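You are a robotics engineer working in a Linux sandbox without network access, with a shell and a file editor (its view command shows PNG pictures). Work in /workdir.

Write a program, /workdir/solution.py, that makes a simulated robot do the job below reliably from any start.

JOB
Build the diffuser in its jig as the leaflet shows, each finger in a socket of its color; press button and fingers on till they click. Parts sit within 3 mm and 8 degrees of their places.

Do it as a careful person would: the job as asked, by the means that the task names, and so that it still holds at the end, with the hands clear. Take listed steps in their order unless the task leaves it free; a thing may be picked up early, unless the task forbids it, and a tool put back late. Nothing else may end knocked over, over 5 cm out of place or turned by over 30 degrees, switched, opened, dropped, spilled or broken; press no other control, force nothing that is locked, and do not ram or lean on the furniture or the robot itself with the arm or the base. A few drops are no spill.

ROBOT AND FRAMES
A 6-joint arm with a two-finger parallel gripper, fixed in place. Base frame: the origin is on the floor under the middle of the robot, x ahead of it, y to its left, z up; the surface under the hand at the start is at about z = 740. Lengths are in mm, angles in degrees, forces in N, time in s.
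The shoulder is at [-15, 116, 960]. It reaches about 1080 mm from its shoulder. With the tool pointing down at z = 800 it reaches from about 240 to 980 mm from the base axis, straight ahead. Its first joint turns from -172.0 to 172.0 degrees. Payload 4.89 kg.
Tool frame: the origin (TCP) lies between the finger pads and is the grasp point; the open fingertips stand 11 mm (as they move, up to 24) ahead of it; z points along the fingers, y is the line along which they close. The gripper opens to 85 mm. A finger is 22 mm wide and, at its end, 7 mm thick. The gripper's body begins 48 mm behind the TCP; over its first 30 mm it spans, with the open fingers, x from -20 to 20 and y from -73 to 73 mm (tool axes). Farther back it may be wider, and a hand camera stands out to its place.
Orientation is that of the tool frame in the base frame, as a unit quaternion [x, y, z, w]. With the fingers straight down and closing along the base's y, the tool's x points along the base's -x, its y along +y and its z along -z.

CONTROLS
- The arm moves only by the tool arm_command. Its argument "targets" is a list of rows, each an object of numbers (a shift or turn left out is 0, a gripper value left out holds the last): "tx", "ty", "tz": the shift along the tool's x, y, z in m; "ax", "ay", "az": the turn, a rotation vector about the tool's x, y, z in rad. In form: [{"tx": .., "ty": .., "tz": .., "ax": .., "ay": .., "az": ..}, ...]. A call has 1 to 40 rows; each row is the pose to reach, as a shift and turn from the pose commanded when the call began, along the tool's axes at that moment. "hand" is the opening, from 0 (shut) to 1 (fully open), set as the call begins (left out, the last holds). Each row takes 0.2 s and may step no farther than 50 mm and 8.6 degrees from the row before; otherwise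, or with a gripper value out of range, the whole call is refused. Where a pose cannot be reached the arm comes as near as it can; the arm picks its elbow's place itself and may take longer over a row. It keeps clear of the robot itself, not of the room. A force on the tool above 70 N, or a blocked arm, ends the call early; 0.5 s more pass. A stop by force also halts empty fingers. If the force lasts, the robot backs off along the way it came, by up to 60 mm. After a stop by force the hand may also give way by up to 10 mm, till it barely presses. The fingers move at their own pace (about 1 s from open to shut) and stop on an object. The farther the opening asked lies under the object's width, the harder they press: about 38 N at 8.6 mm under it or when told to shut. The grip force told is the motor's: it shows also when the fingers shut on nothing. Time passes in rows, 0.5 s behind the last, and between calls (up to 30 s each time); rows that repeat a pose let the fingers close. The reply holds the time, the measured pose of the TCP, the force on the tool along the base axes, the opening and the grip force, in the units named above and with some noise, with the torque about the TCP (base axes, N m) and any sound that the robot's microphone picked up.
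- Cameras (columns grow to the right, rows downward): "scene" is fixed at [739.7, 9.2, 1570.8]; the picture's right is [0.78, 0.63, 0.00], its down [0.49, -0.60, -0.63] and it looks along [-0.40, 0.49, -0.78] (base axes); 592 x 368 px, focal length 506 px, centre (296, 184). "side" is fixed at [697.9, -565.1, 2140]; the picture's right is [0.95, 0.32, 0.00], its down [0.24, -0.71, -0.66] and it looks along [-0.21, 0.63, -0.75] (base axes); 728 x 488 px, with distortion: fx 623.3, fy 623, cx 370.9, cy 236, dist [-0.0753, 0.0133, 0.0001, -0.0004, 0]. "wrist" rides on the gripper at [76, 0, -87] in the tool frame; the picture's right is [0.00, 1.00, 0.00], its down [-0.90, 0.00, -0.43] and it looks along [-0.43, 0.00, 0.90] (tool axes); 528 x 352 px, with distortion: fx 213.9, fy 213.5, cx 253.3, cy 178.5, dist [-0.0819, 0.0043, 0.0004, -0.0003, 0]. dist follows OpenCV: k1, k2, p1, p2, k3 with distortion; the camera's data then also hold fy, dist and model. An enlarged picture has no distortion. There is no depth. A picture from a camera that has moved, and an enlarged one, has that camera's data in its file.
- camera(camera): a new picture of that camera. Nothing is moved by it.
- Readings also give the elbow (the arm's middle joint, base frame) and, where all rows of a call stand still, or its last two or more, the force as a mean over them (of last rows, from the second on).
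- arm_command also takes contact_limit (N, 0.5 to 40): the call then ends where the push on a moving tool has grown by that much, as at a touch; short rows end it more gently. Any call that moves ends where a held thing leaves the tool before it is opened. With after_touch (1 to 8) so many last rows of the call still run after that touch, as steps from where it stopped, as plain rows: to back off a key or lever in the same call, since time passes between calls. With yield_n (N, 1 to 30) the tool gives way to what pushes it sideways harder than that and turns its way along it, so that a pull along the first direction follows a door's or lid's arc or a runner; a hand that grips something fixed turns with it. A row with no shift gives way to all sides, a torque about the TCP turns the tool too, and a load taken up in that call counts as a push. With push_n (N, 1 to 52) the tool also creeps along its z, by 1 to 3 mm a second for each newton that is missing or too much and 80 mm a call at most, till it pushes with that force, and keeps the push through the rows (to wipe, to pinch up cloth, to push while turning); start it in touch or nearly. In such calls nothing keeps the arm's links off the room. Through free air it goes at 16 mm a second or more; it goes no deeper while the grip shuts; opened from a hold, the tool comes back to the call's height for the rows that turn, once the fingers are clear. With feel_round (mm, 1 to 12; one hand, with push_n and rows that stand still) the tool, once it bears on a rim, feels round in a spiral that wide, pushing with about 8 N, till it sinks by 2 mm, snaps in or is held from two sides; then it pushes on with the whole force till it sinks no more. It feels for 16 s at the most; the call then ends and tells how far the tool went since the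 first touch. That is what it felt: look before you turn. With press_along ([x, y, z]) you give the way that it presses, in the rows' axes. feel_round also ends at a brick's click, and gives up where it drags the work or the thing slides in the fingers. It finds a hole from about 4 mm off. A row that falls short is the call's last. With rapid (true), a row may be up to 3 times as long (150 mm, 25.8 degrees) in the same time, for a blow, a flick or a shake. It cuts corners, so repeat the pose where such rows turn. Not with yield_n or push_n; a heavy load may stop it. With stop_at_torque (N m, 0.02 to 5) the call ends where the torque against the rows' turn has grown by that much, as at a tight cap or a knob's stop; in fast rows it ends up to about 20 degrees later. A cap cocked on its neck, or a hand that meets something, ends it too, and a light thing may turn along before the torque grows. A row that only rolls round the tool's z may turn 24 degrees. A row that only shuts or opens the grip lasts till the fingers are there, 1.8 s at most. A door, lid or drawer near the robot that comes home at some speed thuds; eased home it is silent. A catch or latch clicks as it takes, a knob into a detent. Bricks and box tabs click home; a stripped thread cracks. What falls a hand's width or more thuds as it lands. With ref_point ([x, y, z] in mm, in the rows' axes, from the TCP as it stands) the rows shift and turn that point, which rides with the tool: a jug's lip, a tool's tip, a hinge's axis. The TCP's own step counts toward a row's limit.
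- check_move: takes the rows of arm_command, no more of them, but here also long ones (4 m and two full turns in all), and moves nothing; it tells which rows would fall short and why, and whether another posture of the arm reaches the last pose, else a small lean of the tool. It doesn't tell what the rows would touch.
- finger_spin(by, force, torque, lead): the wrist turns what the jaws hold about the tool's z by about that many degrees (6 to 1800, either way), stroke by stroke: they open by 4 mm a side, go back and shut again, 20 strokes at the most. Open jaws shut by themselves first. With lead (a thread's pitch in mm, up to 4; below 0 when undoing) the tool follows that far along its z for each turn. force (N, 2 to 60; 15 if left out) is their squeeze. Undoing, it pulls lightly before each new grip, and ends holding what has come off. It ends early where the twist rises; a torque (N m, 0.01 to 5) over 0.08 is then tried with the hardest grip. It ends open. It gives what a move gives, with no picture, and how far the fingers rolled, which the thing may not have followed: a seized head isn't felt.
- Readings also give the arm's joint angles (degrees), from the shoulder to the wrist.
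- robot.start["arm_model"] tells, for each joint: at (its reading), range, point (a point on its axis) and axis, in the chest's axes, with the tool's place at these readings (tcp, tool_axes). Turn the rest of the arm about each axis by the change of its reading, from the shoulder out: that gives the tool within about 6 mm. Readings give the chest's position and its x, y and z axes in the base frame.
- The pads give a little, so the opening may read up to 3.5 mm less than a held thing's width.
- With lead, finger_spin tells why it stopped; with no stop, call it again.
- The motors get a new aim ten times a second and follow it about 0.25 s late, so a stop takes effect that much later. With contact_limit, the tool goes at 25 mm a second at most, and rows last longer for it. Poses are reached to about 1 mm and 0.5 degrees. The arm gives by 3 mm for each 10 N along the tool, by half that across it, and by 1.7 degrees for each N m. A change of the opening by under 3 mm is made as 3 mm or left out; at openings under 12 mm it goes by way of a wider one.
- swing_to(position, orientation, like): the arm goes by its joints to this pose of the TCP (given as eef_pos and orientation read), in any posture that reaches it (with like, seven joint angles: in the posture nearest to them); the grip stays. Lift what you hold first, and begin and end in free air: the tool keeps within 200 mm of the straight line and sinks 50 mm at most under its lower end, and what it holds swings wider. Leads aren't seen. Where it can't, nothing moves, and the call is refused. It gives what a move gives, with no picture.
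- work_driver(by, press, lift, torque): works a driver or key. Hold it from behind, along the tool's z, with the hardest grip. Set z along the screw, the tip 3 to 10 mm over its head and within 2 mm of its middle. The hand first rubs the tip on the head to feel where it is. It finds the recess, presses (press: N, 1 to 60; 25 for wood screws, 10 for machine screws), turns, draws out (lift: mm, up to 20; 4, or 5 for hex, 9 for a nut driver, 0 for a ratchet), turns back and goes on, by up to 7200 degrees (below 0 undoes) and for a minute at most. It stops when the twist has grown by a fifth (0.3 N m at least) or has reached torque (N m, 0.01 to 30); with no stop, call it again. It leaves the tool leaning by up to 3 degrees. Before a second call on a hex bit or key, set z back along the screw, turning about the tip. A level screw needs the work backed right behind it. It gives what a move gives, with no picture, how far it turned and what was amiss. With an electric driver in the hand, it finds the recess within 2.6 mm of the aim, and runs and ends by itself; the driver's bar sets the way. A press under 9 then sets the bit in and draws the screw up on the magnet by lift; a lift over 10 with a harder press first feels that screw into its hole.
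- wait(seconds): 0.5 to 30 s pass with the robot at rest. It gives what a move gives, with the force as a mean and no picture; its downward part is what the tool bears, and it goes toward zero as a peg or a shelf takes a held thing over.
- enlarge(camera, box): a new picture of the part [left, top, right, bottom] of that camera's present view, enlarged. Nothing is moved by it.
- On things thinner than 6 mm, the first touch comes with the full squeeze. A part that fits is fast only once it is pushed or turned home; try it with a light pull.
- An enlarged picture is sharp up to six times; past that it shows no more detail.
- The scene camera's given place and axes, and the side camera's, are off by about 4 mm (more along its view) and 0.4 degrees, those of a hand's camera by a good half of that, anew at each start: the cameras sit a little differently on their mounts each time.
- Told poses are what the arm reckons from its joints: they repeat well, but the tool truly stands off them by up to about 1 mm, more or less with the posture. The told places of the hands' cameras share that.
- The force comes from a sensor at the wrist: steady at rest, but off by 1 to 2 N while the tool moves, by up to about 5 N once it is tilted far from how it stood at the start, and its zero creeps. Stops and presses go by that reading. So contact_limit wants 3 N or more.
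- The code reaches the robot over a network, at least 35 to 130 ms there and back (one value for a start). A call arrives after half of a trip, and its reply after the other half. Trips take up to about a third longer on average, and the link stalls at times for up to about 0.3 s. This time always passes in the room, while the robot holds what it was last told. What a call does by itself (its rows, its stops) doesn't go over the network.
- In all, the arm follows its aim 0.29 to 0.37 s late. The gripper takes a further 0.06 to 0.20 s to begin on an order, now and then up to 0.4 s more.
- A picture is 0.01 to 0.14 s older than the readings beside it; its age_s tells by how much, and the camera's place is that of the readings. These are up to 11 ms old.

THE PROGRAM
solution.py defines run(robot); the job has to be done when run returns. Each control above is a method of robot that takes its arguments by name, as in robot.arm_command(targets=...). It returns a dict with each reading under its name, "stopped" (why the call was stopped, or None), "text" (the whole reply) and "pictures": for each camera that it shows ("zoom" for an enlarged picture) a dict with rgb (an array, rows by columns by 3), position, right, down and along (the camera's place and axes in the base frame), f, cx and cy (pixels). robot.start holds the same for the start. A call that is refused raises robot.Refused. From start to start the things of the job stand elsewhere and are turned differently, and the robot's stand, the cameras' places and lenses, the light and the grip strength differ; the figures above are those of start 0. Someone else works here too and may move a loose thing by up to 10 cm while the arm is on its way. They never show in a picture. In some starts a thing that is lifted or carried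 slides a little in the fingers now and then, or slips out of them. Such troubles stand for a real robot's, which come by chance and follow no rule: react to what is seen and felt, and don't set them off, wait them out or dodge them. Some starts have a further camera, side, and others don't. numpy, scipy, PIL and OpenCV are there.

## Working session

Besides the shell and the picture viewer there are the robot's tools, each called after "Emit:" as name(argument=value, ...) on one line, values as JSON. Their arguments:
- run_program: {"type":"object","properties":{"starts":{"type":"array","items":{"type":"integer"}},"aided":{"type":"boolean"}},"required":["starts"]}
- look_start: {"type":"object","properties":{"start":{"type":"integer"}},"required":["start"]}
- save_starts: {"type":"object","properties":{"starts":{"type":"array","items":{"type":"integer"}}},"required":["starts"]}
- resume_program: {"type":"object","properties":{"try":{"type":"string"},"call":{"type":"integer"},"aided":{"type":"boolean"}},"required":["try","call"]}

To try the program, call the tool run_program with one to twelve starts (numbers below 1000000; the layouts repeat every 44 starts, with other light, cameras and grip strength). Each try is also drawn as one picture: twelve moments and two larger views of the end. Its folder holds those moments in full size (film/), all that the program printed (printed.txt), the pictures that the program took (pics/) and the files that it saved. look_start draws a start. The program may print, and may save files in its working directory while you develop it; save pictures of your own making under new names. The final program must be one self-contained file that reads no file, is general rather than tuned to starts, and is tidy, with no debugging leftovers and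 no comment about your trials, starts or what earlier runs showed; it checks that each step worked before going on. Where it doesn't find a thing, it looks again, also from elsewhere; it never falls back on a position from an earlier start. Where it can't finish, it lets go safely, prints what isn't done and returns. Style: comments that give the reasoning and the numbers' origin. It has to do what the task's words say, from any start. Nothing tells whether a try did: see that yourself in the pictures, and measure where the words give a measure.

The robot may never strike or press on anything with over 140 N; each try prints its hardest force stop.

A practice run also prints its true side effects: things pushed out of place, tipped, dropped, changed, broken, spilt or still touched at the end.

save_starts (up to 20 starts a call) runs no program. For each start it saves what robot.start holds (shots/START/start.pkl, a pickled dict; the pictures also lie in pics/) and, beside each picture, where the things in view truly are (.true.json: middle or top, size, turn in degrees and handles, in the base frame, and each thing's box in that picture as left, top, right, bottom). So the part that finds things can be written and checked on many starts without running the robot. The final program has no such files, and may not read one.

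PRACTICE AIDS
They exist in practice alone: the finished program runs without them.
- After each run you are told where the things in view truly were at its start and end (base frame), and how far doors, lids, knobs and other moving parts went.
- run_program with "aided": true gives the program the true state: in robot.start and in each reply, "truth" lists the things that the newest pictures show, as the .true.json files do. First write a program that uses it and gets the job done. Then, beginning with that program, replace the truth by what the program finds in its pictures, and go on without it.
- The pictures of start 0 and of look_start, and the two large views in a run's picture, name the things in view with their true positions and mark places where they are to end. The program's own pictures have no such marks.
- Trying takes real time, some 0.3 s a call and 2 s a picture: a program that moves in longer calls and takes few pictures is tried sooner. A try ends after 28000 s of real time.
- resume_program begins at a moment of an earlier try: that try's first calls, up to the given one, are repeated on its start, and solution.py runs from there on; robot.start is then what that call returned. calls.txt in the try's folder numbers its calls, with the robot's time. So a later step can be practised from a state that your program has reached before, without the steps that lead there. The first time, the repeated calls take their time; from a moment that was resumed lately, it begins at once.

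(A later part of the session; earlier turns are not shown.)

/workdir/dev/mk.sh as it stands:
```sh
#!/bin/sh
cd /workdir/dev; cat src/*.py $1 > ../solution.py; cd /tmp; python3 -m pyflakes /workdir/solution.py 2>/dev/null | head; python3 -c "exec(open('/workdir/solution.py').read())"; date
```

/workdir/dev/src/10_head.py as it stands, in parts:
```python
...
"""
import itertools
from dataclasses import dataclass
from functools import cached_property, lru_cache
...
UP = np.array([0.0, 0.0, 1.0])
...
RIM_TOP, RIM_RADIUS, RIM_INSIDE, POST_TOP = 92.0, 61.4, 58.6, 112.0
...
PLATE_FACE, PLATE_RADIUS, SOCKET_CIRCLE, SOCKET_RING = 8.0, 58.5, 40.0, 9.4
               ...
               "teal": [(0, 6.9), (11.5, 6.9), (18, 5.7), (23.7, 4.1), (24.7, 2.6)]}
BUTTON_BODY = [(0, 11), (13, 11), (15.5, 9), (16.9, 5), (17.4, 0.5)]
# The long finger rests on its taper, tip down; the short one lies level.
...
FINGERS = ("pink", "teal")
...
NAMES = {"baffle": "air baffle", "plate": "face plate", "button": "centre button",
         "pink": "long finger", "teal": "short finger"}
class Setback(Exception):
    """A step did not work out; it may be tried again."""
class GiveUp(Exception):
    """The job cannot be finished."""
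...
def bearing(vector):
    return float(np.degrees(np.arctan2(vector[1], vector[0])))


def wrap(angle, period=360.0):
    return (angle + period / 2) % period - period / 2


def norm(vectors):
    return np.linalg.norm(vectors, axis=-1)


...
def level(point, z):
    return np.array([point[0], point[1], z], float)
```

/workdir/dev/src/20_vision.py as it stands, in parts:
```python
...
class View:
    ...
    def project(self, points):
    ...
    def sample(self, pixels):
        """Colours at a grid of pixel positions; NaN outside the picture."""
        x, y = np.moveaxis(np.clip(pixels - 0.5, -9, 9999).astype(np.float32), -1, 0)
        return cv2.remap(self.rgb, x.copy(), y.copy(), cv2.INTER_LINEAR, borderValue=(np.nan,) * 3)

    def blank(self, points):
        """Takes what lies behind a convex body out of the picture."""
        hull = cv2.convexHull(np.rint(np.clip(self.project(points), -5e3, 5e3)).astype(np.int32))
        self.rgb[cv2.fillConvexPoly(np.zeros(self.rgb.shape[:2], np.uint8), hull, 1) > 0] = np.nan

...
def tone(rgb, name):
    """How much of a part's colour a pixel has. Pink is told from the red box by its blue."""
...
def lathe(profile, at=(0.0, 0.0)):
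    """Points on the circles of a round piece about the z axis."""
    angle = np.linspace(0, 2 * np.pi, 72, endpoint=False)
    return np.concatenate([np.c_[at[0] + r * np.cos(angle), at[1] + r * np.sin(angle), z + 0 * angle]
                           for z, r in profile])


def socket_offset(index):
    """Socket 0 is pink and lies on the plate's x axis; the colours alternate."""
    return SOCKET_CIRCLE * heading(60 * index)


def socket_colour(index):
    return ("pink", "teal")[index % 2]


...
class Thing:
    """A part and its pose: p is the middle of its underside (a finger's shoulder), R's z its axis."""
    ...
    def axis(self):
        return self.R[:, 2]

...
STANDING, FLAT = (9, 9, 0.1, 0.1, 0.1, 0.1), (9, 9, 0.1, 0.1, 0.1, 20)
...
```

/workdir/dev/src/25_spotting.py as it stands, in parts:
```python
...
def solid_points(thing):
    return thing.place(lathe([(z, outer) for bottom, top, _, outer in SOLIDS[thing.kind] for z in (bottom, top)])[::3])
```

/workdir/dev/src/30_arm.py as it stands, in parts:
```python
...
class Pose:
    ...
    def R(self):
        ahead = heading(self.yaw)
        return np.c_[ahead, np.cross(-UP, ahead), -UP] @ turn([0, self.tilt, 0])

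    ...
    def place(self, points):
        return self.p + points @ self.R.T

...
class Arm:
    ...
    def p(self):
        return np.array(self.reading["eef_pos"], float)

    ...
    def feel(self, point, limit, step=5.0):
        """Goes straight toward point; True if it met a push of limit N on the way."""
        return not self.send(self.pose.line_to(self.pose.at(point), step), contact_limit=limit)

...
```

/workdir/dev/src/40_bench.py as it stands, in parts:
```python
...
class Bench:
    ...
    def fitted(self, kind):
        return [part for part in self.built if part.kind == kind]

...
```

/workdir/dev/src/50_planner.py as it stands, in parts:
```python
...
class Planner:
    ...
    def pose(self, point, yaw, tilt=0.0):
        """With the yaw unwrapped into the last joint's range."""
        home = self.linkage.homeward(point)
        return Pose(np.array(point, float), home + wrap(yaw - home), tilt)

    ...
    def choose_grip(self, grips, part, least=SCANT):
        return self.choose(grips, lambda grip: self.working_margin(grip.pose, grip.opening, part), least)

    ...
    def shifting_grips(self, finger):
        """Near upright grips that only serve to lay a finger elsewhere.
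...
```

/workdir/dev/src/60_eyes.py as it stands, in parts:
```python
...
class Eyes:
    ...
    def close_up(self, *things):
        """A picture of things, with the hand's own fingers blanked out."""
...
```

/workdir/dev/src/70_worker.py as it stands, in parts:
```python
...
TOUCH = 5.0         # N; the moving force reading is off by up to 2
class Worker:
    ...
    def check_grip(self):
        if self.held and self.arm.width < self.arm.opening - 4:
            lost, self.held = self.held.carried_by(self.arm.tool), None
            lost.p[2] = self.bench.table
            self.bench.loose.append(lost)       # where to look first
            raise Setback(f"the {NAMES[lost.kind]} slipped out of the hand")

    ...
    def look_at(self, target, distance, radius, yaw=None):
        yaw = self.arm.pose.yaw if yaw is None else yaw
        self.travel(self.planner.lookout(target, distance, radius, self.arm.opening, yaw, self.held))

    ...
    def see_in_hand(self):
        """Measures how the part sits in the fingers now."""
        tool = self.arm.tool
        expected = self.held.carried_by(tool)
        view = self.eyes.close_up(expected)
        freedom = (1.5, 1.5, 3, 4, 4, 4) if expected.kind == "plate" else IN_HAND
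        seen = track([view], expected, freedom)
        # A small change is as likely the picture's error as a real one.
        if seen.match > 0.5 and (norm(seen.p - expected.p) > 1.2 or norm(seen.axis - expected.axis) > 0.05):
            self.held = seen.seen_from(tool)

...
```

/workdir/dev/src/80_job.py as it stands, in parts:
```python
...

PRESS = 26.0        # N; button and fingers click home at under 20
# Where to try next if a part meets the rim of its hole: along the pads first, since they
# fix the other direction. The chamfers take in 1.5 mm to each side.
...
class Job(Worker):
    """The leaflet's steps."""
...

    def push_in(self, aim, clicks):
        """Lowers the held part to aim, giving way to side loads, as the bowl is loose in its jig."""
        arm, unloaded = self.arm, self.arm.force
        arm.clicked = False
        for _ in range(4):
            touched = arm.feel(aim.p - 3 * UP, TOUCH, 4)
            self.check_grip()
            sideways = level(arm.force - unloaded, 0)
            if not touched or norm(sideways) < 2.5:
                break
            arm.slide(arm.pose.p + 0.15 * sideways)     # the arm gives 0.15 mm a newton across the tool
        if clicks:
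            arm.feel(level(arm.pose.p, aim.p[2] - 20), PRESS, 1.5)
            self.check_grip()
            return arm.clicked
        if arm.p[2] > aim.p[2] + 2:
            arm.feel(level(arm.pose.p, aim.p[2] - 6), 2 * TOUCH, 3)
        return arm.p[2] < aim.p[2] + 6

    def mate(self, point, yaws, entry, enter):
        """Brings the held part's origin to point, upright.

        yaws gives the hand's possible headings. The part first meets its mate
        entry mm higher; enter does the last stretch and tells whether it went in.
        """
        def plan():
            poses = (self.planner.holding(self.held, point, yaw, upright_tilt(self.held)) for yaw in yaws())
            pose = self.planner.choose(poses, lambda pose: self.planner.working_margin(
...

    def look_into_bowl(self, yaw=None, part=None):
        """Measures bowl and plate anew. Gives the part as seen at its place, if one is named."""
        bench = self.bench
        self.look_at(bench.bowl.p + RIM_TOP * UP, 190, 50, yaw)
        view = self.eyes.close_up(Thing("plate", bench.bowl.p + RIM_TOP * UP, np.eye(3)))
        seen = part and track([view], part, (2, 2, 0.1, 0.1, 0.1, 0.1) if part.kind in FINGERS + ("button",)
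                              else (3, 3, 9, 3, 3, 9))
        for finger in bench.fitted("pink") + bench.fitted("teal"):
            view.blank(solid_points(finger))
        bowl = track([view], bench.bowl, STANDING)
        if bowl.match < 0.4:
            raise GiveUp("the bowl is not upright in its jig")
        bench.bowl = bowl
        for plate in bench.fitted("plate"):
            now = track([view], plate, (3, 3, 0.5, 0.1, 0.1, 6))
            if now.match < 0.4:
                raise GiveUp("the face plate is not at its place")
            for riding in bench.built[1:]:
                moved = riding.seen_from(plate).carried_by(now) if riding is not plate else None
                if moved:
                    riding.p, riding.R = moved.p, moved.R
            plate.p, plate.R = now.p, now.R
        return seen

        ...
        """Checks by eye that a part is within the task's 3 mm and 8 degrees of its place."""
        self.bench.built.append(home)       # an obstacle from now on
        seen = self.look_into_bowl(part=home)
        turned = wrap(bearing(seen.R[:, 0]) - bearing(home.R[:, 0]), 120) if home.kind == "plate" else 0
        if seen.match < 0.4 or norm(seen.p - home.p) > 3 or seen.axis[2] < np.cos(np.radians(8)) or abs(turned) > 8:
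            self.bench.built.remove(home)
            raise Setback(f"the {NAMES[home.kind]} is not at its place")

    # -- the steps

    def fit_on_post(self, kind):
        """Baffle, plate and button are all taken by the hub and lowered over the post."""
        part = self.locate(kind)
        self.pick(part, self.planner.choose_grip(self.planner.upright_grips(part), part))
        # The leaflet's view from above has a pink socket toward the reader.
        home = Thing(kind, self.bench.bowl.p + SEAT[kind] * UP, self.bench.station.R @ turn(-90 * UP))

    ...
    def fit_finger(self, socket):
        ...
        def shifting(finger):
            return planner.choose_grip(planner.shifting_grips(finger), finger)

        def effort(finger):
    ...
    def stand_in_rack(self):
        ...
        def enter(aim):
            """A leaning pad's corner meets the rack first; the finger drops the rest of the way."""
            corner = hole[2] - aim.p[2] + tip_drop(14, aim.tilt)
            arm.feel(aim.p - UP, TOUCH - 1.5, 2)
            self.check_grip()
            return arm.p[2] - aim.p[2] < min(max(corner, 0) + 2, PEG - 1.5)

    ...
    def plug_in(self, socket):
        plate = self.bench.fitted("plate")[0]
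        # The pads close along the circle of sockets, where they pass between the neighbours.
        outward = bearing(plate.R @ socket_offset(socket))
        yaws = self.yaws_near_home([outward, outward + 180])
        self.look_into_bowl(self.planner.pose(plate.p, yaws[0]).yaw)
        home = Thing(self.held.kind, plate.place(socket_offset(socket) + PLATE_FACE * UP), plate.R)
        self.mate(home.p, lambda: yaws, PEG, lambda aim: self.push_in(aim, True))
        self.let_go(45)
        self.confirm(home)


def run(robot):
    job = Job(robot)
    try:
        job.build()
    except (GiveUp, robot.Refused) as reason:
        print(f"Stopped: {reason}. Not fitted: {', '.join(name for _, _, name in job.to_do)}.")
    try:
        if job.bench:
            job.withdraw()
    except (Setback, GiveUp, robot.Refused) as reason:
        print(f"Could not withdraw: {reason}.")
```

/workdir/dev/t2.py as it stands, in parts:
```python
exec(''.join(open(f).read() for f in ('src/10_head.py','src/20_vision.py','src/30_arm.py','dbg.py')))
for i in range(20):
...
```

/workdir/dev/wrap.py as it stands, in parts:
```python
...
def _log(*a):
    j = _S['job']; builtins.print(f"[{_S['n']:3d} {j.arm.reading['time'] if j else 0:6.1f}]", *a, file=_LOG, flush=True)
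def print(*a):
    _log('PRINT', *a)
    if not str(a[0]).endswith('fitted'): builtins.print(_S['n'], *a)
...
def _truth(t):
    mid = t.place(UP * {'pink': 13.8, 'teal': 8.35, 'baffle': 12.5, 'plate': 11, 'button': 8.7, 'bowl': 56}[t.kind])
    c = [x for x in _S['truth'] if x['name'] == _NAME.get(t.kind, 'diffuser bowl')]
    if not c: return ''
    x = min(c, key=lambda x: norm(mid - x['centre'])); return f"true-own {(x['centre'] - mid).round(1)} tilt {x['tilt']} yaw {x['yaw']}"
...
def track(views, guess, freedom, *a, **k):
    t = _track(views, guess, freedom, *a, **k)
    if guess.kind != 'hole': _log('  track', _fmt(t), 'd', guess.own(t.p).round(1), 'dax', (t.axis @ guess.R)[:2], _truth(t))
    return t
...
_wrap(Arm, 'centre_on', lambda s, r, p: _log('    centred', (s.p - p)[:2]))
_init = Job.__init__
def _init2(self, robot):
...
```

View /workdir/dev/m.png

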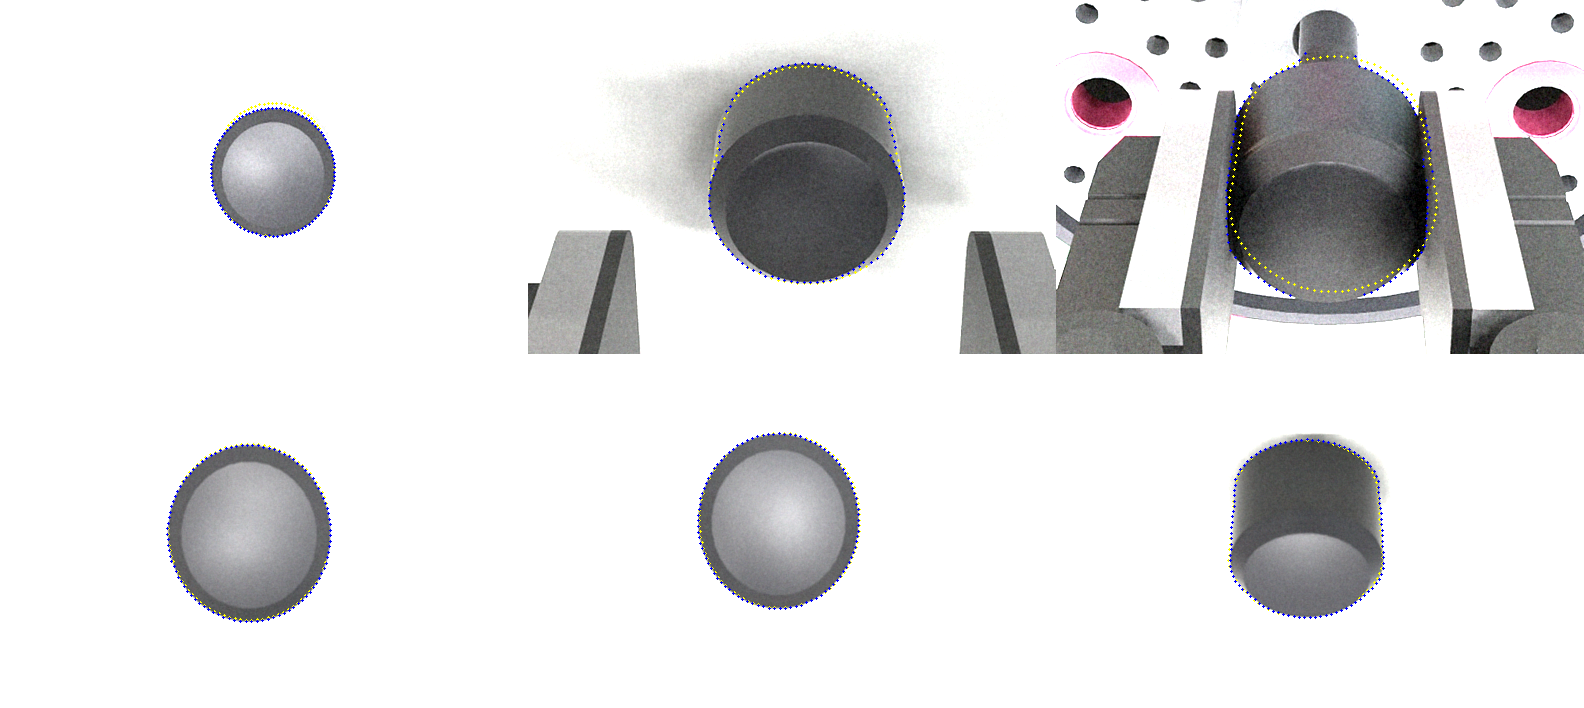

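```bash
cd /workdir/dev; python3 - <<'E'
import re
def sub(f,a,b):
    s=open(f).read(); assert s.count(a)==1,(f,a,s.count(a)); open(f,'w').write(s.replace(a,b))
sub('src/10_head.py','BUTTON_BODY = [(0, 11), (13, 11), (15.5, 9), (16.9, 5), (17.4, 0.5)]','BUTTON_BODY = [(0, 10.8), (13.5, 11), (16.3, 9), (17.4, 0.5)]')
sub('src/70_worker.py','''        seen = track([view], expected, freedom)
        # A small change''','''        near, far = (track([view], expected, freedom, spans) for spans in ((1.5, 0.8, 0.6), (6, 3, 1.5, 0.8, 0.6)))
        seen = far if far.match > near.match + 0.1 else near
        # A small change''')
s=open('src/80_job.py').read()
a=s.index('    def push_in'); b=s.index('    def mate')
s=s[:a]+'''    def push_in(self, aim, clicks):
        """Lowers the held part to aim; one that clicks is pressed once it is well in its hole."""
        arm = self.arm
        arm.clicked = False
        arm.feel(aim.p - 10 * UP, SEATING, 3)
        self.check_grip()
        entered = arm.p[2] < aim.p[2] + 6
        if clicks and entered and not arm.clicked:
            arm.feel(level(arm.pose.p, aim.p[2] - 20), PRESS, 1.5)
            self.check_grip()
        return arm.clicked if clicks else entered

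'''+s[b:]
s=s.replace('''PRESS = 26.0        # N; button and fingers click home at under 20
''','''SEATING = 9.0       # N; enough to slide a chamfer into line
PRESS = 26.0        # N; button and fingers click home at under 20
''')
s=s.replace('arm.feel(aim.p - UP, TOUCH - 1.5, 2)','arm.feel(aim.p - UP, SEATING, 2)')
a=s.index('    def look_into_bowl'); b=s.index('    # -- the steps')
s=s[:a]+'''    def look_into_bowl(self, yaw=None):
        """Measures bowl and plate anew, as they are loose in the jig. Gives the picture."""
        bench = self.bench
        self.look_at(bench.bowl.p + RIM_TOP * UP, 190, 50, yaw)
        view = self.eyes.close_up(Thing("plate", bench.bowl.p + RIM_TOP * UP, np.eye(3)))
        bare = copy.deepcopy(view)
        for finger in bench.fitted("pink") + bench.fitted("teal"):
            bare.blank(solid_points(finger))
        bowl = track([bare], bench.bowl, STANDING)
        if bowl.match < 0.4:
            raise GiveUp("the bowl is not upright in its jig")
        bench.bowl = bowl
        for plate in bench.fitted("plate"):
            now = track([bare], plate, (3, 3, 0.5, 0.1, 0.1, 6))
            plate.p, plate.R, plate.match = now.p, now.R, now.match
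        return view

    def socket(self, index):
        plate = self.bench.fitted("plate")[0]
        return Thing(socket_colour(index), plate.place(socket_offset(index) + PLATE_FACE * UP), plate.R)

    @staticmethod
    def at_its_place(view, home):
        """The task's measure is 3 mm and 8 degrees. A finger shows by covering its socket's dark mouth."""
        if home.kind in FINGERS:
            mouth, ring = (np.nanmedian(tone(view.sample(view.project(home.place(lathe([(0, radius)])))[None]), home.kind))
                           for radius in (1.0, SOCKET_RING - 1))
            return mouth > 0.35 * ring
        seen = track([view], home, (2, 2, 0.1, 0.1, 0.1, 0.1) if home.kind == "button" else (3, 3, 9, 3, 3, 9))
        turned = wrap(bearing(seen.R[:, 0]) - bearing(home.R[:, 0]), 120) if home.kind == "plate" else 0
        return seen.match > 0.4 and norm(seen.p - home.p) < 3 and seen.axis[2] > np.cos(np.radians(8)) and abs(turned) < 8

    def confirm(self, home):
        part = copy.copy(home)
        self.bench.built.append(part)       # an obstacle from now on
        if not self.at_its_place(self.look_into_bowl(), home):
            self.bench.built.remove(part)
            raise Setback(f"the {NAMES[home.kind]} is not at its place")

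'''+s[b:]
s=s.replace('''        home = Thing(self.held.kind, plate.place(socket_offset(socket) + PLATE_FACE * UP), plate.R)
''','''        home = self.socket(socket)
''')
s=s.replace('''            return planner.choose_grip(planner.shifting_grips(finger), finger)
''','''            return planner.choose_grip(planner.shifting_grips(finger), finger, 0.5)
''')
s=s.replace("except (GiveUp, robot.Refused) as reason:\n        print(f\"Stopped","except (Setback, GiveUp, robot.Refused) as reason:\n        print(f\"Stopped")
open('src/80_job.py','w').write(s)
sub('src/10_head.py','import itertools\n','import copy\nimport itertools\n')
sub('wrap.py',"_init = Job.__init__","""_aip = Job.at_its_place
def _aip2(view, home):
    r = _aip(view, home)
    if home.kind in FINGERS: _log('  mouth/ring', [round(float(np.nanmedian(tone(view.sample(view.project(home.place(lathe([(0, radius)])))[None]), home.kind))), 2) for radius in (1.0, SOCKET_RING - 1)], r, _truth(home))
    return r
Job.at_its_place = staticmethod(_aip2)
_init = Job.__init__""")
E
./mk.sh wrap.py
```

```text
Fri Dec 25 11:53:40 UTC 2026
```

Emit:
run_program(starts=[0,1,5,16], aided=true)

```text
start 0: the program ran to its end; ended at 595 s after 366 calls; force stops 0; side effects: none; picture: runs/011_start0/film.png
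truly, at the start (base frame, mm): air baffle middle [319.0, 487.0, 752.0], turned -5.0 degrees; face plate middle [372.0, 697.0, 751.0], turned -56.0 degrees; center button middle [214.0, 464.0, 749.0], turned 72.0 degrees; long finger middle [660.0, 427.0, 747.0], turned 38.0 degrees; long finger middle [560.0, 633.0, 747.0], turned 38.0 degrees; long finger middle [575.0, 535.0, 747.0], turned -103.0 degrees; short finger middle [652.0, 538.0, 747.0], turned 92.0 degrees; short finger middle [311.0, 600.0, 747.0], turned 137.0 degrees; short finger middle [392.0, 390.0, 747.0], turned 75.0 degrees; red gift box lid flap middle [450.0, 222.0, 741.0], turned to -0.0 degrees (shut 90.0, open 0.0); diffuser bowl middle [456.0, 555.0, 796.0], turned -45.0 degrees
truly, at the end (base frame, mm): air baffle middle [456.0, 554.0, 809.0], turned -18.0 degrees; face plate middle [456.0, 554.0, 830.0], turned -44.0 degrees; center button middle [456.0, 555.0, 850.0], turned 54.0 degrees; long finger middle [428.0, 525.0, 842.0], turned -50.0 degrees; long finger middle [495.0, 544.0, 842.0], turned 91.0 degrees; long finger middle [445.0, 592.0, 842.0], turned 155.0 degrees; short finger middle [467.0, 515.0, 836.0], turned 118.0 degrees; short finger middle [497.0, 403.0, 768.0], turned 57.0 degrees; short finger middle [484.0, 583.0, 836.0], turned -114.0 degrees; diffuser bowl middle [456.0, 554.0, 796.0], turned -46.0 degrees; red gift box lid flap middle [450.0, 222.0, 741.0], turned to -0.0 degrees (shut 90.0, open 0.0); lamp lens middle [179.0, 652.0, 753.0], turned -45.0 degrees; medium roller middle [229.0, 703.0, 771.0], turned -45.0 degrees; red gift box lid middle [510.0, 162.0, 741.0], turned to -0.0 degrees (shut 90.0, open 0.0); red gift box right lid wing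 middle [584.0, 240.0, 741.0], turned to 0.0 degrees (shut 90.0, open 0.0); heat dial middle [135.0, 695.0, 748.0], turned -5.0 degrees
truly, parts that move: red gift box lid flap turns from 90 (shut) to 0 (open) degrees: -0 at the start, -0 to -0 on the way, -0 at the end; red gift box right lid wing turns from 90 (shut) to 0 (open) degrees: 0 at the start, 0 to 0 on the way, 0 at the end; red gift box right back ear turns from 90 (shut) to 0 (open) degrees: 0 at the start, 0 to 0 on the way, 0 at the end; red gift box lid turns from 90 (shut) to 0 (open) degrees: -0 at the start, -0 to -0 on the way, -0 at the end; red gift box back wall turns from 90 (shut) to 0 (open) degrees: -0 at the start, -0 to -0 on the way, -0 at the end; red gift box left lid wing turns from 90 (shut) to 0 (open) degrees: 0 at the start, 0 to 0 on the way, 0 at the end; red gift box right side turns from 90 (shut) to 0 (open) degrees: -0 at the start, -0 to -0 on the way, -0 at the end; red gift box left back ear turns from 90 (shut) to 0 (open) degrees: 0 at the start, 0 to 0 on the way, 0 at the end
243 trying again: the short finger slipped out of the hand
365 Stopped: no short finger was found. Not fitted: short finger.

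start 1: the program ran to its end; ended at 627 s after 398 calls; force stops 0; side effects: none; picture: runs/011_start1/film.png
truly, at the start (base frame, mm): air baffle middle [345.0, 594.0, 752.0], turned -172.0 degrees; face plate middle [419.0, 680.0, 751.0], turned -52.0 degrees; center button middle [453.0, 339.0, 749.0], turned 39.0 degrees; long finger middle [651.0, 527.0, 747.0], turned 24.0 degrees; long finger middle [419.0, 487.0, 747.0], turned 106.0 degrees; long finger middle [372.0, 436.0, 747.0], turned -139.0 degrees; short finger middle [429.0, 417.0, 747.0], turned -137.0 degrees; short finger middle [305.0, 498.0, 747.0], turned 40.0 degrees; short finger middle [768.0, 469.0, 747.0], turned 174.0 degrees; lamp lens middle [249.0, 652.0, 753.0], turned -45.0 degrees; medium roller middle [300.0, 703.0, 771.0], turned -45.0 degrees; small roller middle [256.0, 746.0, 771.0], turned -45.0 degrees; heat dial middle [205.0, 695.0, 748.0], turned -5.0 degrees; small roller middle [162.0, 739.0, 771.0], turned -45.0 degrees; large roller middle [351.0, 753.0, 771.0], turned -45.0 degrees; medium roller middle [212.0, 790.0, 771.0], turned -45.0 degrees
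truly, at the end (base frame, mm): air baffle middle [527.0, 556.0, 809.0], turned 176.0 degrees; face plate middle [527.0, 555.0, 830.0], turned -44.0 degrees; center button middle [528.0, 555.0, 850.0], turned 52.0 degrees; long finger middle [566.0, 545.0, 842.0], turned 81.0 degrees; long finger middle [516.0, 593.0, 842.0], turned 22.0 degrees; long finger middle [499.0, 526.0, 842.0], turned 59.0 degrees; short finger middle [555.0, 584.0, 836.0], turned 60.0 degrees; short finger middle [488.0, 565.0, 836.0], turned 69.0 degrees; short finger middle [538.0, 517.0, 836.0], turned 72.0 degrees; diffuser bowl middle [528.0, 555.0, 796.0], turned -41.0 degrees; red gift box lid flap middle [520.0, 222.0, 741.0], turned to -0.0 degrees (shut 90.0, open 0.0); lamp lens middle [249.0, 652.0, 753.0], turned -45.0 degrees; medium roller middle [300.0, 703.0, 771.0], turned -45.0 degrees; red gift box lid middle [581.0, 162.0, 741.0], turned to -0.0 degrees (shut 90.0, open 0.0); red gift box right lid wing middle [655.0, 240.0, 741.0], turned to 0.0 degrees (shut 90.0, open 0.0); heat dial middle [205.0, 695.0, 748.0], turned -5.0 degrees
truly, parts that move: red gift box right lid wing turns from 90 (shut) to 0 (open) degrees: 0 at the start, 0 to 0 on the way, 0 at the end; red gift box lid flap turns from 90 (shut) to 0 (open) degrees: -0 at the start, -0 to -0 on the way, -0 at the end; red gift box right back ear turns from 90 (shut) to 0 (open) degrees: 0 at the start, 0 to 0 on the way, 0 at the end; red gift box lid turns from 90 (shut) to 0 (open) degrees: -0 at the start, -0 to -0 on the way, -0 at the end; red gift box back wall turns from 90 (shut) to 0 (open) degrees: -0 at the start, -0 to -0 on the way, -0 at the end; red gift box left lid wing turns from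 90 (shut) to 0 (open) degrees: 0 at the start, 0 to 0 on the way, 0 at the end
171 trying again: the long finger did not go in

start 5: the program ran to its end; ended at 147 s after 92 calls; force stops 0; side effects: none; picture: runs/011_start5/film.png
truly, at the start (base frame, mm): air baffle middle [268.0, 533.0, 752.0], turned -170.0 degrees; face plate middle [358.0, 838.0, 751.0], turned -48.0 degrees; center button middle [266.0, 777.0, 749.0], turned -34.0 degrees; long finger middle [394.0, 399.0, 747.0], turned -80.0 degrees; long finger middle [325.0, 467.0, 747.0], turned -74.0 degrees; long finger middle [312.0, 629.0, 747.0], turned 88.0 degrees; short finger middle [479.0, 762.0, 747.0], turned 19.0 degrees; short finger middle [591.0, 451.0, 747.0], turned 118.0 degrees; short finger middle [537.0, 673.0, 747.0], turned -12.0 degrees; lamp lens middle [143.0, 758.0, 753.0], turned -45.0 degrees; diffuser bowl middle [421.0, 661.0, 796.0], turned -45.0 degrees; medium roller middle [194.0, 809.0, 771.0], turned -45.0 degrees; heat dial middle [99.0, 802.0, 748.0], turned -5.0 degrees; small roller middle [150.0, 852.0, 771.0], turned -45.0 degrees; large roller middle [245.0, 859.0, 771.0], turned -45.0 degrees; small roller middle [56.0, 845.0, 771.0], turned -45.0 degrees
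truly, at the end (base frame, mm): air baffle middle [420.0, 662.0, 809.0], turned -177.0 degrees; face plate middle [420.0, 661.0, 830.0], turned -45.0 degrees; center button middle [266.0, 777.0, 749.0], turned -34.0 degrees; long finger middle [394.0, 399.0, 747.0], turned -80.0 degrees; long finger middle [325.0, 467.0, 747.0], turned -74.0 degrees; long finger middle [312.0, 629.0, 747.0], turned 88.0 degrees; short finger middle [479.0, 762.0, 747.0], turned 19.0 degrees; short finger middle [591.0, 451.0, 747.0], turned 118.0 degrees; short finger middle [537.0, 673.0, 747.0], turned -12.0 degrees; diffuser bowl middle [421.0, 661.0, 796.0], turned -45.0 degrees; red gift box lid flap middle [414.0, 328.0, 741.0], turned to -0.0 degrees (shut 90.0, open 0.0); lamp lens middle [143.0, 758.0, 753.0], turned -45.0 degrees; medium roller middle [194.0, 809.0, 771.0], turned -45.0 degrees; red gift box lid middle [475.0, 268.0, 741.0], turned to -0.0 degrees (shut 90.0, open 0.0); red gift box right lid wing middle [549.0, 346.0, 741.0], turned to 0.0 degrees (shut 90.0, open 0.0); heat dial middle [99.0, 802.0, 748.0], turned -5.0 degrees
truly, parts that move: red gift box right lid wing turns from 90 (shut) to 0 (open) degrees: 0 at the start, 0 to 0 on the way, 0 at the end; red gift box lid flap turns from 90 (shut) to 0 (open) degrees: -0 at the start, -0 to -0 on the way, -0 at the end; red gift box lid turns from 90 (shut) to 0 (open) degrees: -0 at the start, -0 to -0 on the way, -0 at the end; red gift box back wall turns from 90 (shut) to 0 (open) degrees: -0 at the start, -0 to -0 on the way, -0 at the end; red gift box left lid wing turns from 90 (shut) to 0 (open) degrees: 0 at the start, 0 to 0 on the way, 0 at the end; red gift box right back ear turns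 from 90 (shut) to 0 (open) degrees: 0 at the start, 0 to 0 on the way, 0 at the end; red gift box right side turns from 90 (shut) to 0 (open) degrees: -0 at the start, -0 to -0 on the way, -0 at the end; red gift box left back ear turns from 90 (shut) to 0 (open) degrees: 0 at the start, 0 to 0 on the way, 0 at the end
91 Stopped: no centre button was found. Not fitted: centre button, long finger, long finger, long finger, short finger, short finger, short finger.

start 16: the program ran to its end; ended at 154 s after 100 calls; force stops 0; side effects: none; picture: runs/011_start16/film.png
truly, at the start (base frame, mm): air baffle middle [312.0, 535.0, 752.0], turned -144.0 degrees; face plate middle [425.0, 727.0, 751.0], turned -43.0 degrees; center button middle [303.0, 609.0, 749.0], turned -155.0 degrees; long finger middle [257.0, 582.0, 747.0], turned 111.0 degrees; long finger middle [484.0, 351.0, 747.0], turned 176.0 degrees; long finger middle [599.0, 639.0, 747.0], turned -152.0 degrees; short finger middle [548.0, 696.0, 747.0], turned -29.0 degrees; short finger middle [412.0, 540.0, 747.0], turned 45.0 degrees; short finger middle [624.0, 605.0, 747.0], turned -143.0 degrees; red gift box middle [676.0, 66.0, 741.0], turned 45.0 degrees; red gift box left side middle [592.0, -19.0, 741.0], turned to -0.0 degrees (shut 90.0, open 0.0); red gift box back wall middle [609.0, 133.0, 741.0], turned to -0.0 degrees (shut 90.0, open 0.0); red gift box left back ear middle [526.0, 47.0, 741.0], turned to 0.0 degrees (shut 90.0, open 0.0); red gift box front wall middle [744.0, -1.0, 741.0], turned to -0.0 degrees (shut 90.0, open 0.0); red gift box left front ear middle [657.0, -84.0, 741.0], turned to -0.0 degrees (shut 90.0, open 0.0); red gift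 box lid middle [545.0, 197.0, 741.0], turned to -0.0 degrees (shut 90.0, open 0.0)
truly, at the end (base frame, mm): air baffle middle [492.0, 589.0, 809.0], turned -156.0 degrees; face plate middle [492.0, 589.0, 830.0], turned -45.0 degrees; center button middle [303.0, 609.0, 749.0], turned -155.0 degrees; long finger middle [257.0, 582.0, 747.0], turned 111.0 degrees; long finger middle [484.0, 351.0, 747.0], turned 176.0 degrees; long finger middle [599.0, 639.0, 747.0], turned -152.0 degrees; short finger middle [548.0, 696.0, 747.0], turned -29.0 degrees; short finger middle [412.0, 540.0, 747.0], turned 45.0 degrees; short finger middle [624.0, 605.0, 747.0], turned -143.0 degrees; diffuser bowl middle [492.0, 590.0, 796.0], turned -45.0 degrees; red gift box lid flap middle [485.0, 257.0, 741.0], turned to -0.0 degrees (shut 90.0, open 0.0); lamp lens middle [214.0, 687.0, 753.0], turned -45.0 degrees; medium roller middle [265.0, 738.0, 771.0], turned -45.0 degrees; red gift box lid middle [545.0, 197.0, 741.0], turned to -0.0 degrees (shut 90.0, open 0.0); red gift box right lid wing middle [620.0, 276.0, 741.0], turned to 0.0 degrees (shut 90.0, open 0.0); heat dial middle [170.0, 731.0, 748.0], turned -5.0 degrees
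truly, parts that move: red gift box left side turns from 90 (shut) to 0 (open) degrees: -0 at the start, -0 to -0 on the way, -0 at the end; red gift box back wall turns from 90 (shut) to 0 (open) degrees: -0 at the start, -0 to -0 on the way, -0 at the end; red gift box left back ear turns from 90 (shut) to 0 (open) degrees: 0 at the start, 0 to 0 on the way, 0 at the end; red gift box front wall turns from 90 (shut) to 0 (open) degrees: -0 at the start, -0 to -0 on the way, -0 at the end; red gift box left front ear turns from 90 (shut) to 0 (open) degrees: -0 at the start, -0 to -0 on the way, -0 at the end; red gift box lid turns from 90 (shut) to 0 (open) degrees: -0 at the start, -0 to -0 on the way, -0 at the end; red gift box right lid wing turns from 90 (shut) to 0 (open) degrees: 0 at the start, 0 to 0 on the way, 0 at the end; red gift box lid flap turns from 90 (shut) to 0 (open) degrees: -0 at the start, -0 to -0 on the way, -0 at the end
54 trying again: the face plate is no longer where it was
99 Stopped: no centre button was found. Not fitted: centre button, long finger, long finger, long finger, short finger, short finger, short finger.
```

```bash
cd /workdir/runs; grep -n "track <button" 011_start5/log.txt 011_start16/log.txt 011_start1/log.txt 011_start0/log.txt| cut -c1-190 | head -24; awk -F'[][]' '{split($2,a," "); if (a[1]>=232 && a[1]<=262) print}' 011_start0/log.txt | cut -c1-210; grep mouth 011_start*/log.txt | cut -c1-150
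```

```text
011_start1/log.txt:50:[ 65   98.2]   track <button [451.51 338.76 740.16] ax[0. 0. 1.] x0 m0.86> d [-0.4 -0.9  0. ] dax [0. 0.] true-own [1.5 0.2 0.1] tilt 0 yaw 39.0
011_start1/log.txt:52:[ 67  101.3]   track <button [451.39 338.5  740.16] ax[0. 0. 1.] x-0 m0.93> d [-0.1 -0.3 -0. ] dax [0. 0.] true-own [1.6 0.5 0.1] tilt 0 yaw 39.0
011_start1/log.txt:56:[ 72  110.0]   track <button [524.2  554.11 865.78] ax[0.02 0.02 1.  ] x42 m0.88> d [-0.3 -0.1  0.1] dax [ 0.02 -0.  ] true-own [ 1.7  0.8 -0.5] tilt 0 yaw 48.0
011_start1/log.txt:57:[ 72  110.0]   track <button [524.22 554.12 865.74] ax[0.02 0.02 1.  ] x42 m0.88> d [-0.3 -0.1  0.1] dax [ 0.02 -0.  ] true-own [ 1.6  0.7 -0.4] tilt 0 yaw 48.0
011_start1/log.txt:65:[ 81  121.7]   track <button [524.76 554.25 841.74] ax[ 0. -0.  1.] x-135 m0.85> d [ 0.1 -0.2 -0. ] dax [-0.  0.] true-own [ 1.2  0.8 -0.4] tilt 0 yaw 48.0
011_start0/log.txt:50:[ 65   99.6]   track <button [215.62 465.73 739.67] ax[-0. -0.  1.] x-0 m0.80> d [ 0.1 -0.8 -0. ] dax [-0. -0.] true-own [-1.6 -1.7  0.6] tilt 0 yaw 72.0
011_start0/log.txt:52:[ 67  102.4]   track <button [215.57 465.4  739.67] ax[0. 0. 1.] x0 m0.89> d [-0.  -0.3 -0. ] dax [0. 0.] true-own [-1.6 -1.4  0.6] tilt 0 yaw 72.0
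011_start0/log.txt:56:[ 72  111.4]   track <button [457.   555.16 865.85] ax[0.   0.01 1.  ] x47 m0.87> d [-0.5 -0.1 -0.1] dax [ 0.01 -0.  ] true-own [-1.  -1.2  0.5] tilt 0 yaw 55.0
011_start0/log.txt:57:[ 72  111.4]   track <button [457.93 556.28 870.11] ax[0.01 0.02 1.  ] x47 m0.26> d [0.9 0.  4.1] dax [0.02 0.  ] true-own [-2.1 -2.4 -3.8] tilt 0 yaw 55.0
011_start0/log.txt:65:[ 78  119.7]   track <button [457.34 555.7  841.43] ax[-0. -0.  1.] x-135 m0.91> d [ 0.1  0.1 -0. ] dax [ 0. -0.] true-own [-1.3 -0.7 -0.1] tilt 0 yaw 55.0
[234  382.5]   loose [('teal', 151, 125), ('teal', 176, -100), ('teal', 73, -161)]
[235  382.5]   track <teal [508.88 362.23 751.68] ax[0. 0. 1.] x0 m1.00> d [-1.3  0.6  0. ] dax [0. 0.] true-own [-1.9 -1.2 -0. ] tilt 0 yaw 51.0
[235  382.5] pick <teal [508.88 362.23 751.68] ax[0. 0. 1.] x0 m1.00> G(P([508.88 362.23 778.76] 211 0.0) 14 25)
[236  382.5]     . {'hand': 0.29} [547.6, 373.4, 899.0] F [-0.2, -0.2, -0.2] w 25.7 0.1 []
[238  386.4]   track <teal [508.76 362.28 751.69] ax[0. 0. 1.] x0 m1.00> d [-0.1  0.   0. ] dax [0. 0.] true-own [-1.8 -1.3 -0. ] tilt 0 yaw 51.0
[239  386.4]     . {'contact_limit': 5.0} [509.3, 362.9, 778.9] F [0.1, -0.4, 0.1] w 25.7 0.1 []
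[240  389.9]     centred [-0.38 -0.03]
[241  389.9]     . {'hand': 0.0} [508.5, 362.3, 779.0] F [0.3, -0.4, 0.5] w 13.9 38.2 []
[242  393.2] plug_in 1
[243  393.2]     . {} [482.5, 461.9, 889.8] F [-0.2, -0.3, 0.1] w 0.0 30.3 ['heard: thud', 'stopped in row 9: the held thing left the tool; the commanded pose is now the measured one']
[243  395.5] PRINT trying again: the short finger slipped out of the hand
[243  395.5] fit_finger 1
[245  397.1]   loose [('teal', 151, 125), ('teal', 72, -162)]
[247  399.8]   loose [('teal', 72, -162), ('teal', 152, 126)]
[248  399.8]   track <teal [653.06 530.64 746.67] ax[-0.03  1.   -0.  ] x-89 m0.94> d [0.  0.3 0.6] dax [0.   0.03] true-own [-0.8 -1.   0.3] tilt 90 yaw 92.0
[248  399.8] pick <teal [653.06 530.64 746.67] ax[-0.03  1.   -0.  ] x-89 m0.94> G(P([652.84 538.63 764.76] 92 0.0) 14 24)
[249  399.8]     . {'hand': np.float64(0.28)} [670.6, 571.6, 899.9] F [-0.3, 0.0, 0.9] w 24.0 0.1 []
[251  407.2]   track <teal [652.68 530.42 746.69] ax[-0.03  1.   -0.  ] x-88 m1.00> d [-0.   0.4 -0.2] dax [ 0. -0.] true-own [-0.5 -0.8  0.3] tilt 90 yaw 92.0
[252  407.2]     . {'contact_limit': 5.0} [652.8, 538.4, 765.2] F [0.2, 0.2, 0.3] w 24.0 0.2 []
[252  409.2]     centred [-0.04 -0.23]
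[253  409.2]     . {'hand': 0.0} [652.8, 538.4, 765.3] F [0.1, -0.2, 0.5] w 13.7 37.9 []
[254  412.2] set_aside
[256  418.9]     . {'contact_limit': 4.0} [300.2, 407.2, 783.2] F [0.0, -0.1, 0.7] w 13.7 38.3 []
[256  420.9] let_go
[257  420.9]     . {'hand': 0.27} [300.2, 407.2, 783.1] F [-0.1, 0.0, 0.8] w 22.3 0.0 []
[260  425.5]   loose [('teal', 73, -162), ('teal', -3, -215)]
[261  425.5]   track <teal [310.37 408.8  746.67] ax[-0.98 -0.2   0.  ] x-169 m1.00> d [-0.   0.3 -0.1] dax [-0.    0.03] true-own [-1.2 -1.1  0.3] tilt 90 yaw 102.0
[261  425.5] pick <teal [310.37 408.8  746.67] ax[-0.98 -0.2   0.  ] x-169 m1.00> G(P([289.69 404.56 766.2 ] 192 -40.0) 14 25)
[262  425.5]     . {'hand': 0.29} [338.1, 415.1, 899.8] F [-0.2, -0.1, -0.3] w 25.2 0.0 []
011_start0/log.txt:[113  178.7]   mouth/ring [0.49, 0.29] True true-own [-0.5 -0.3  0.8] tilt 0 yaw -50.0
011_start0/log.txt:[148  237.8]   mouth/ring [0.32, 0.24] True true-own [-1.9  0.9  0.8] tilt 0 yaw 94.0
011_start0/log.txt:[198  325.3]   mouth/ring [0.28, 0.28] True true-own [ 0.3 -0.6  0.9] tilt 0 yaw 154.0
011_start0/log.txt:[292  476.2]   mouth/ring [0.42, 0.18] True true-own [ 0.2 -1.5  0.4] tilt 0 yaw 120.0
011_start0/log.txt:[341  558.1]   mouth/ring [0.24, 0.26] True true-own [-0.7 -1.3  0.5] tilt 0 yaw -114.0
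011_start1/log.txt:[119  180.2]   mouth/ring [0.54, 0.28] True true-own [2.  0.5 0.5] tilt 0 yaw 57.0
011_start1/log.txt:[221  336.3]   mouth/ring [0.29, 0.33] True true-own [ 0.8 -0.4 -0.5] tilt 0 yaw 78.0
011_start1/log.txt:[271  419.9]   mouth/ring [0.29, 0.35] True true-own [ 1.  -0.1  0.5] tilt 0 yaw 21.0
011_start1/log.txt:[306  478.6]   mouth/ring [0.42, 0.15] True true-own [ 0.6  2.  -0. ] tilt 0 yaw 70.0
011_start1/log.txt:[344  537.4]   mouth/ring [0.23, 0.2] True true-own [0.2 1.2 0.1] tilt 0 yaw 60.0
011_start1/log.txt:[397  623.7]   mouth/ring [0.37, 0.13] True true-own [2.  0.1 0.2] tilt 0 yaw 69.0
```

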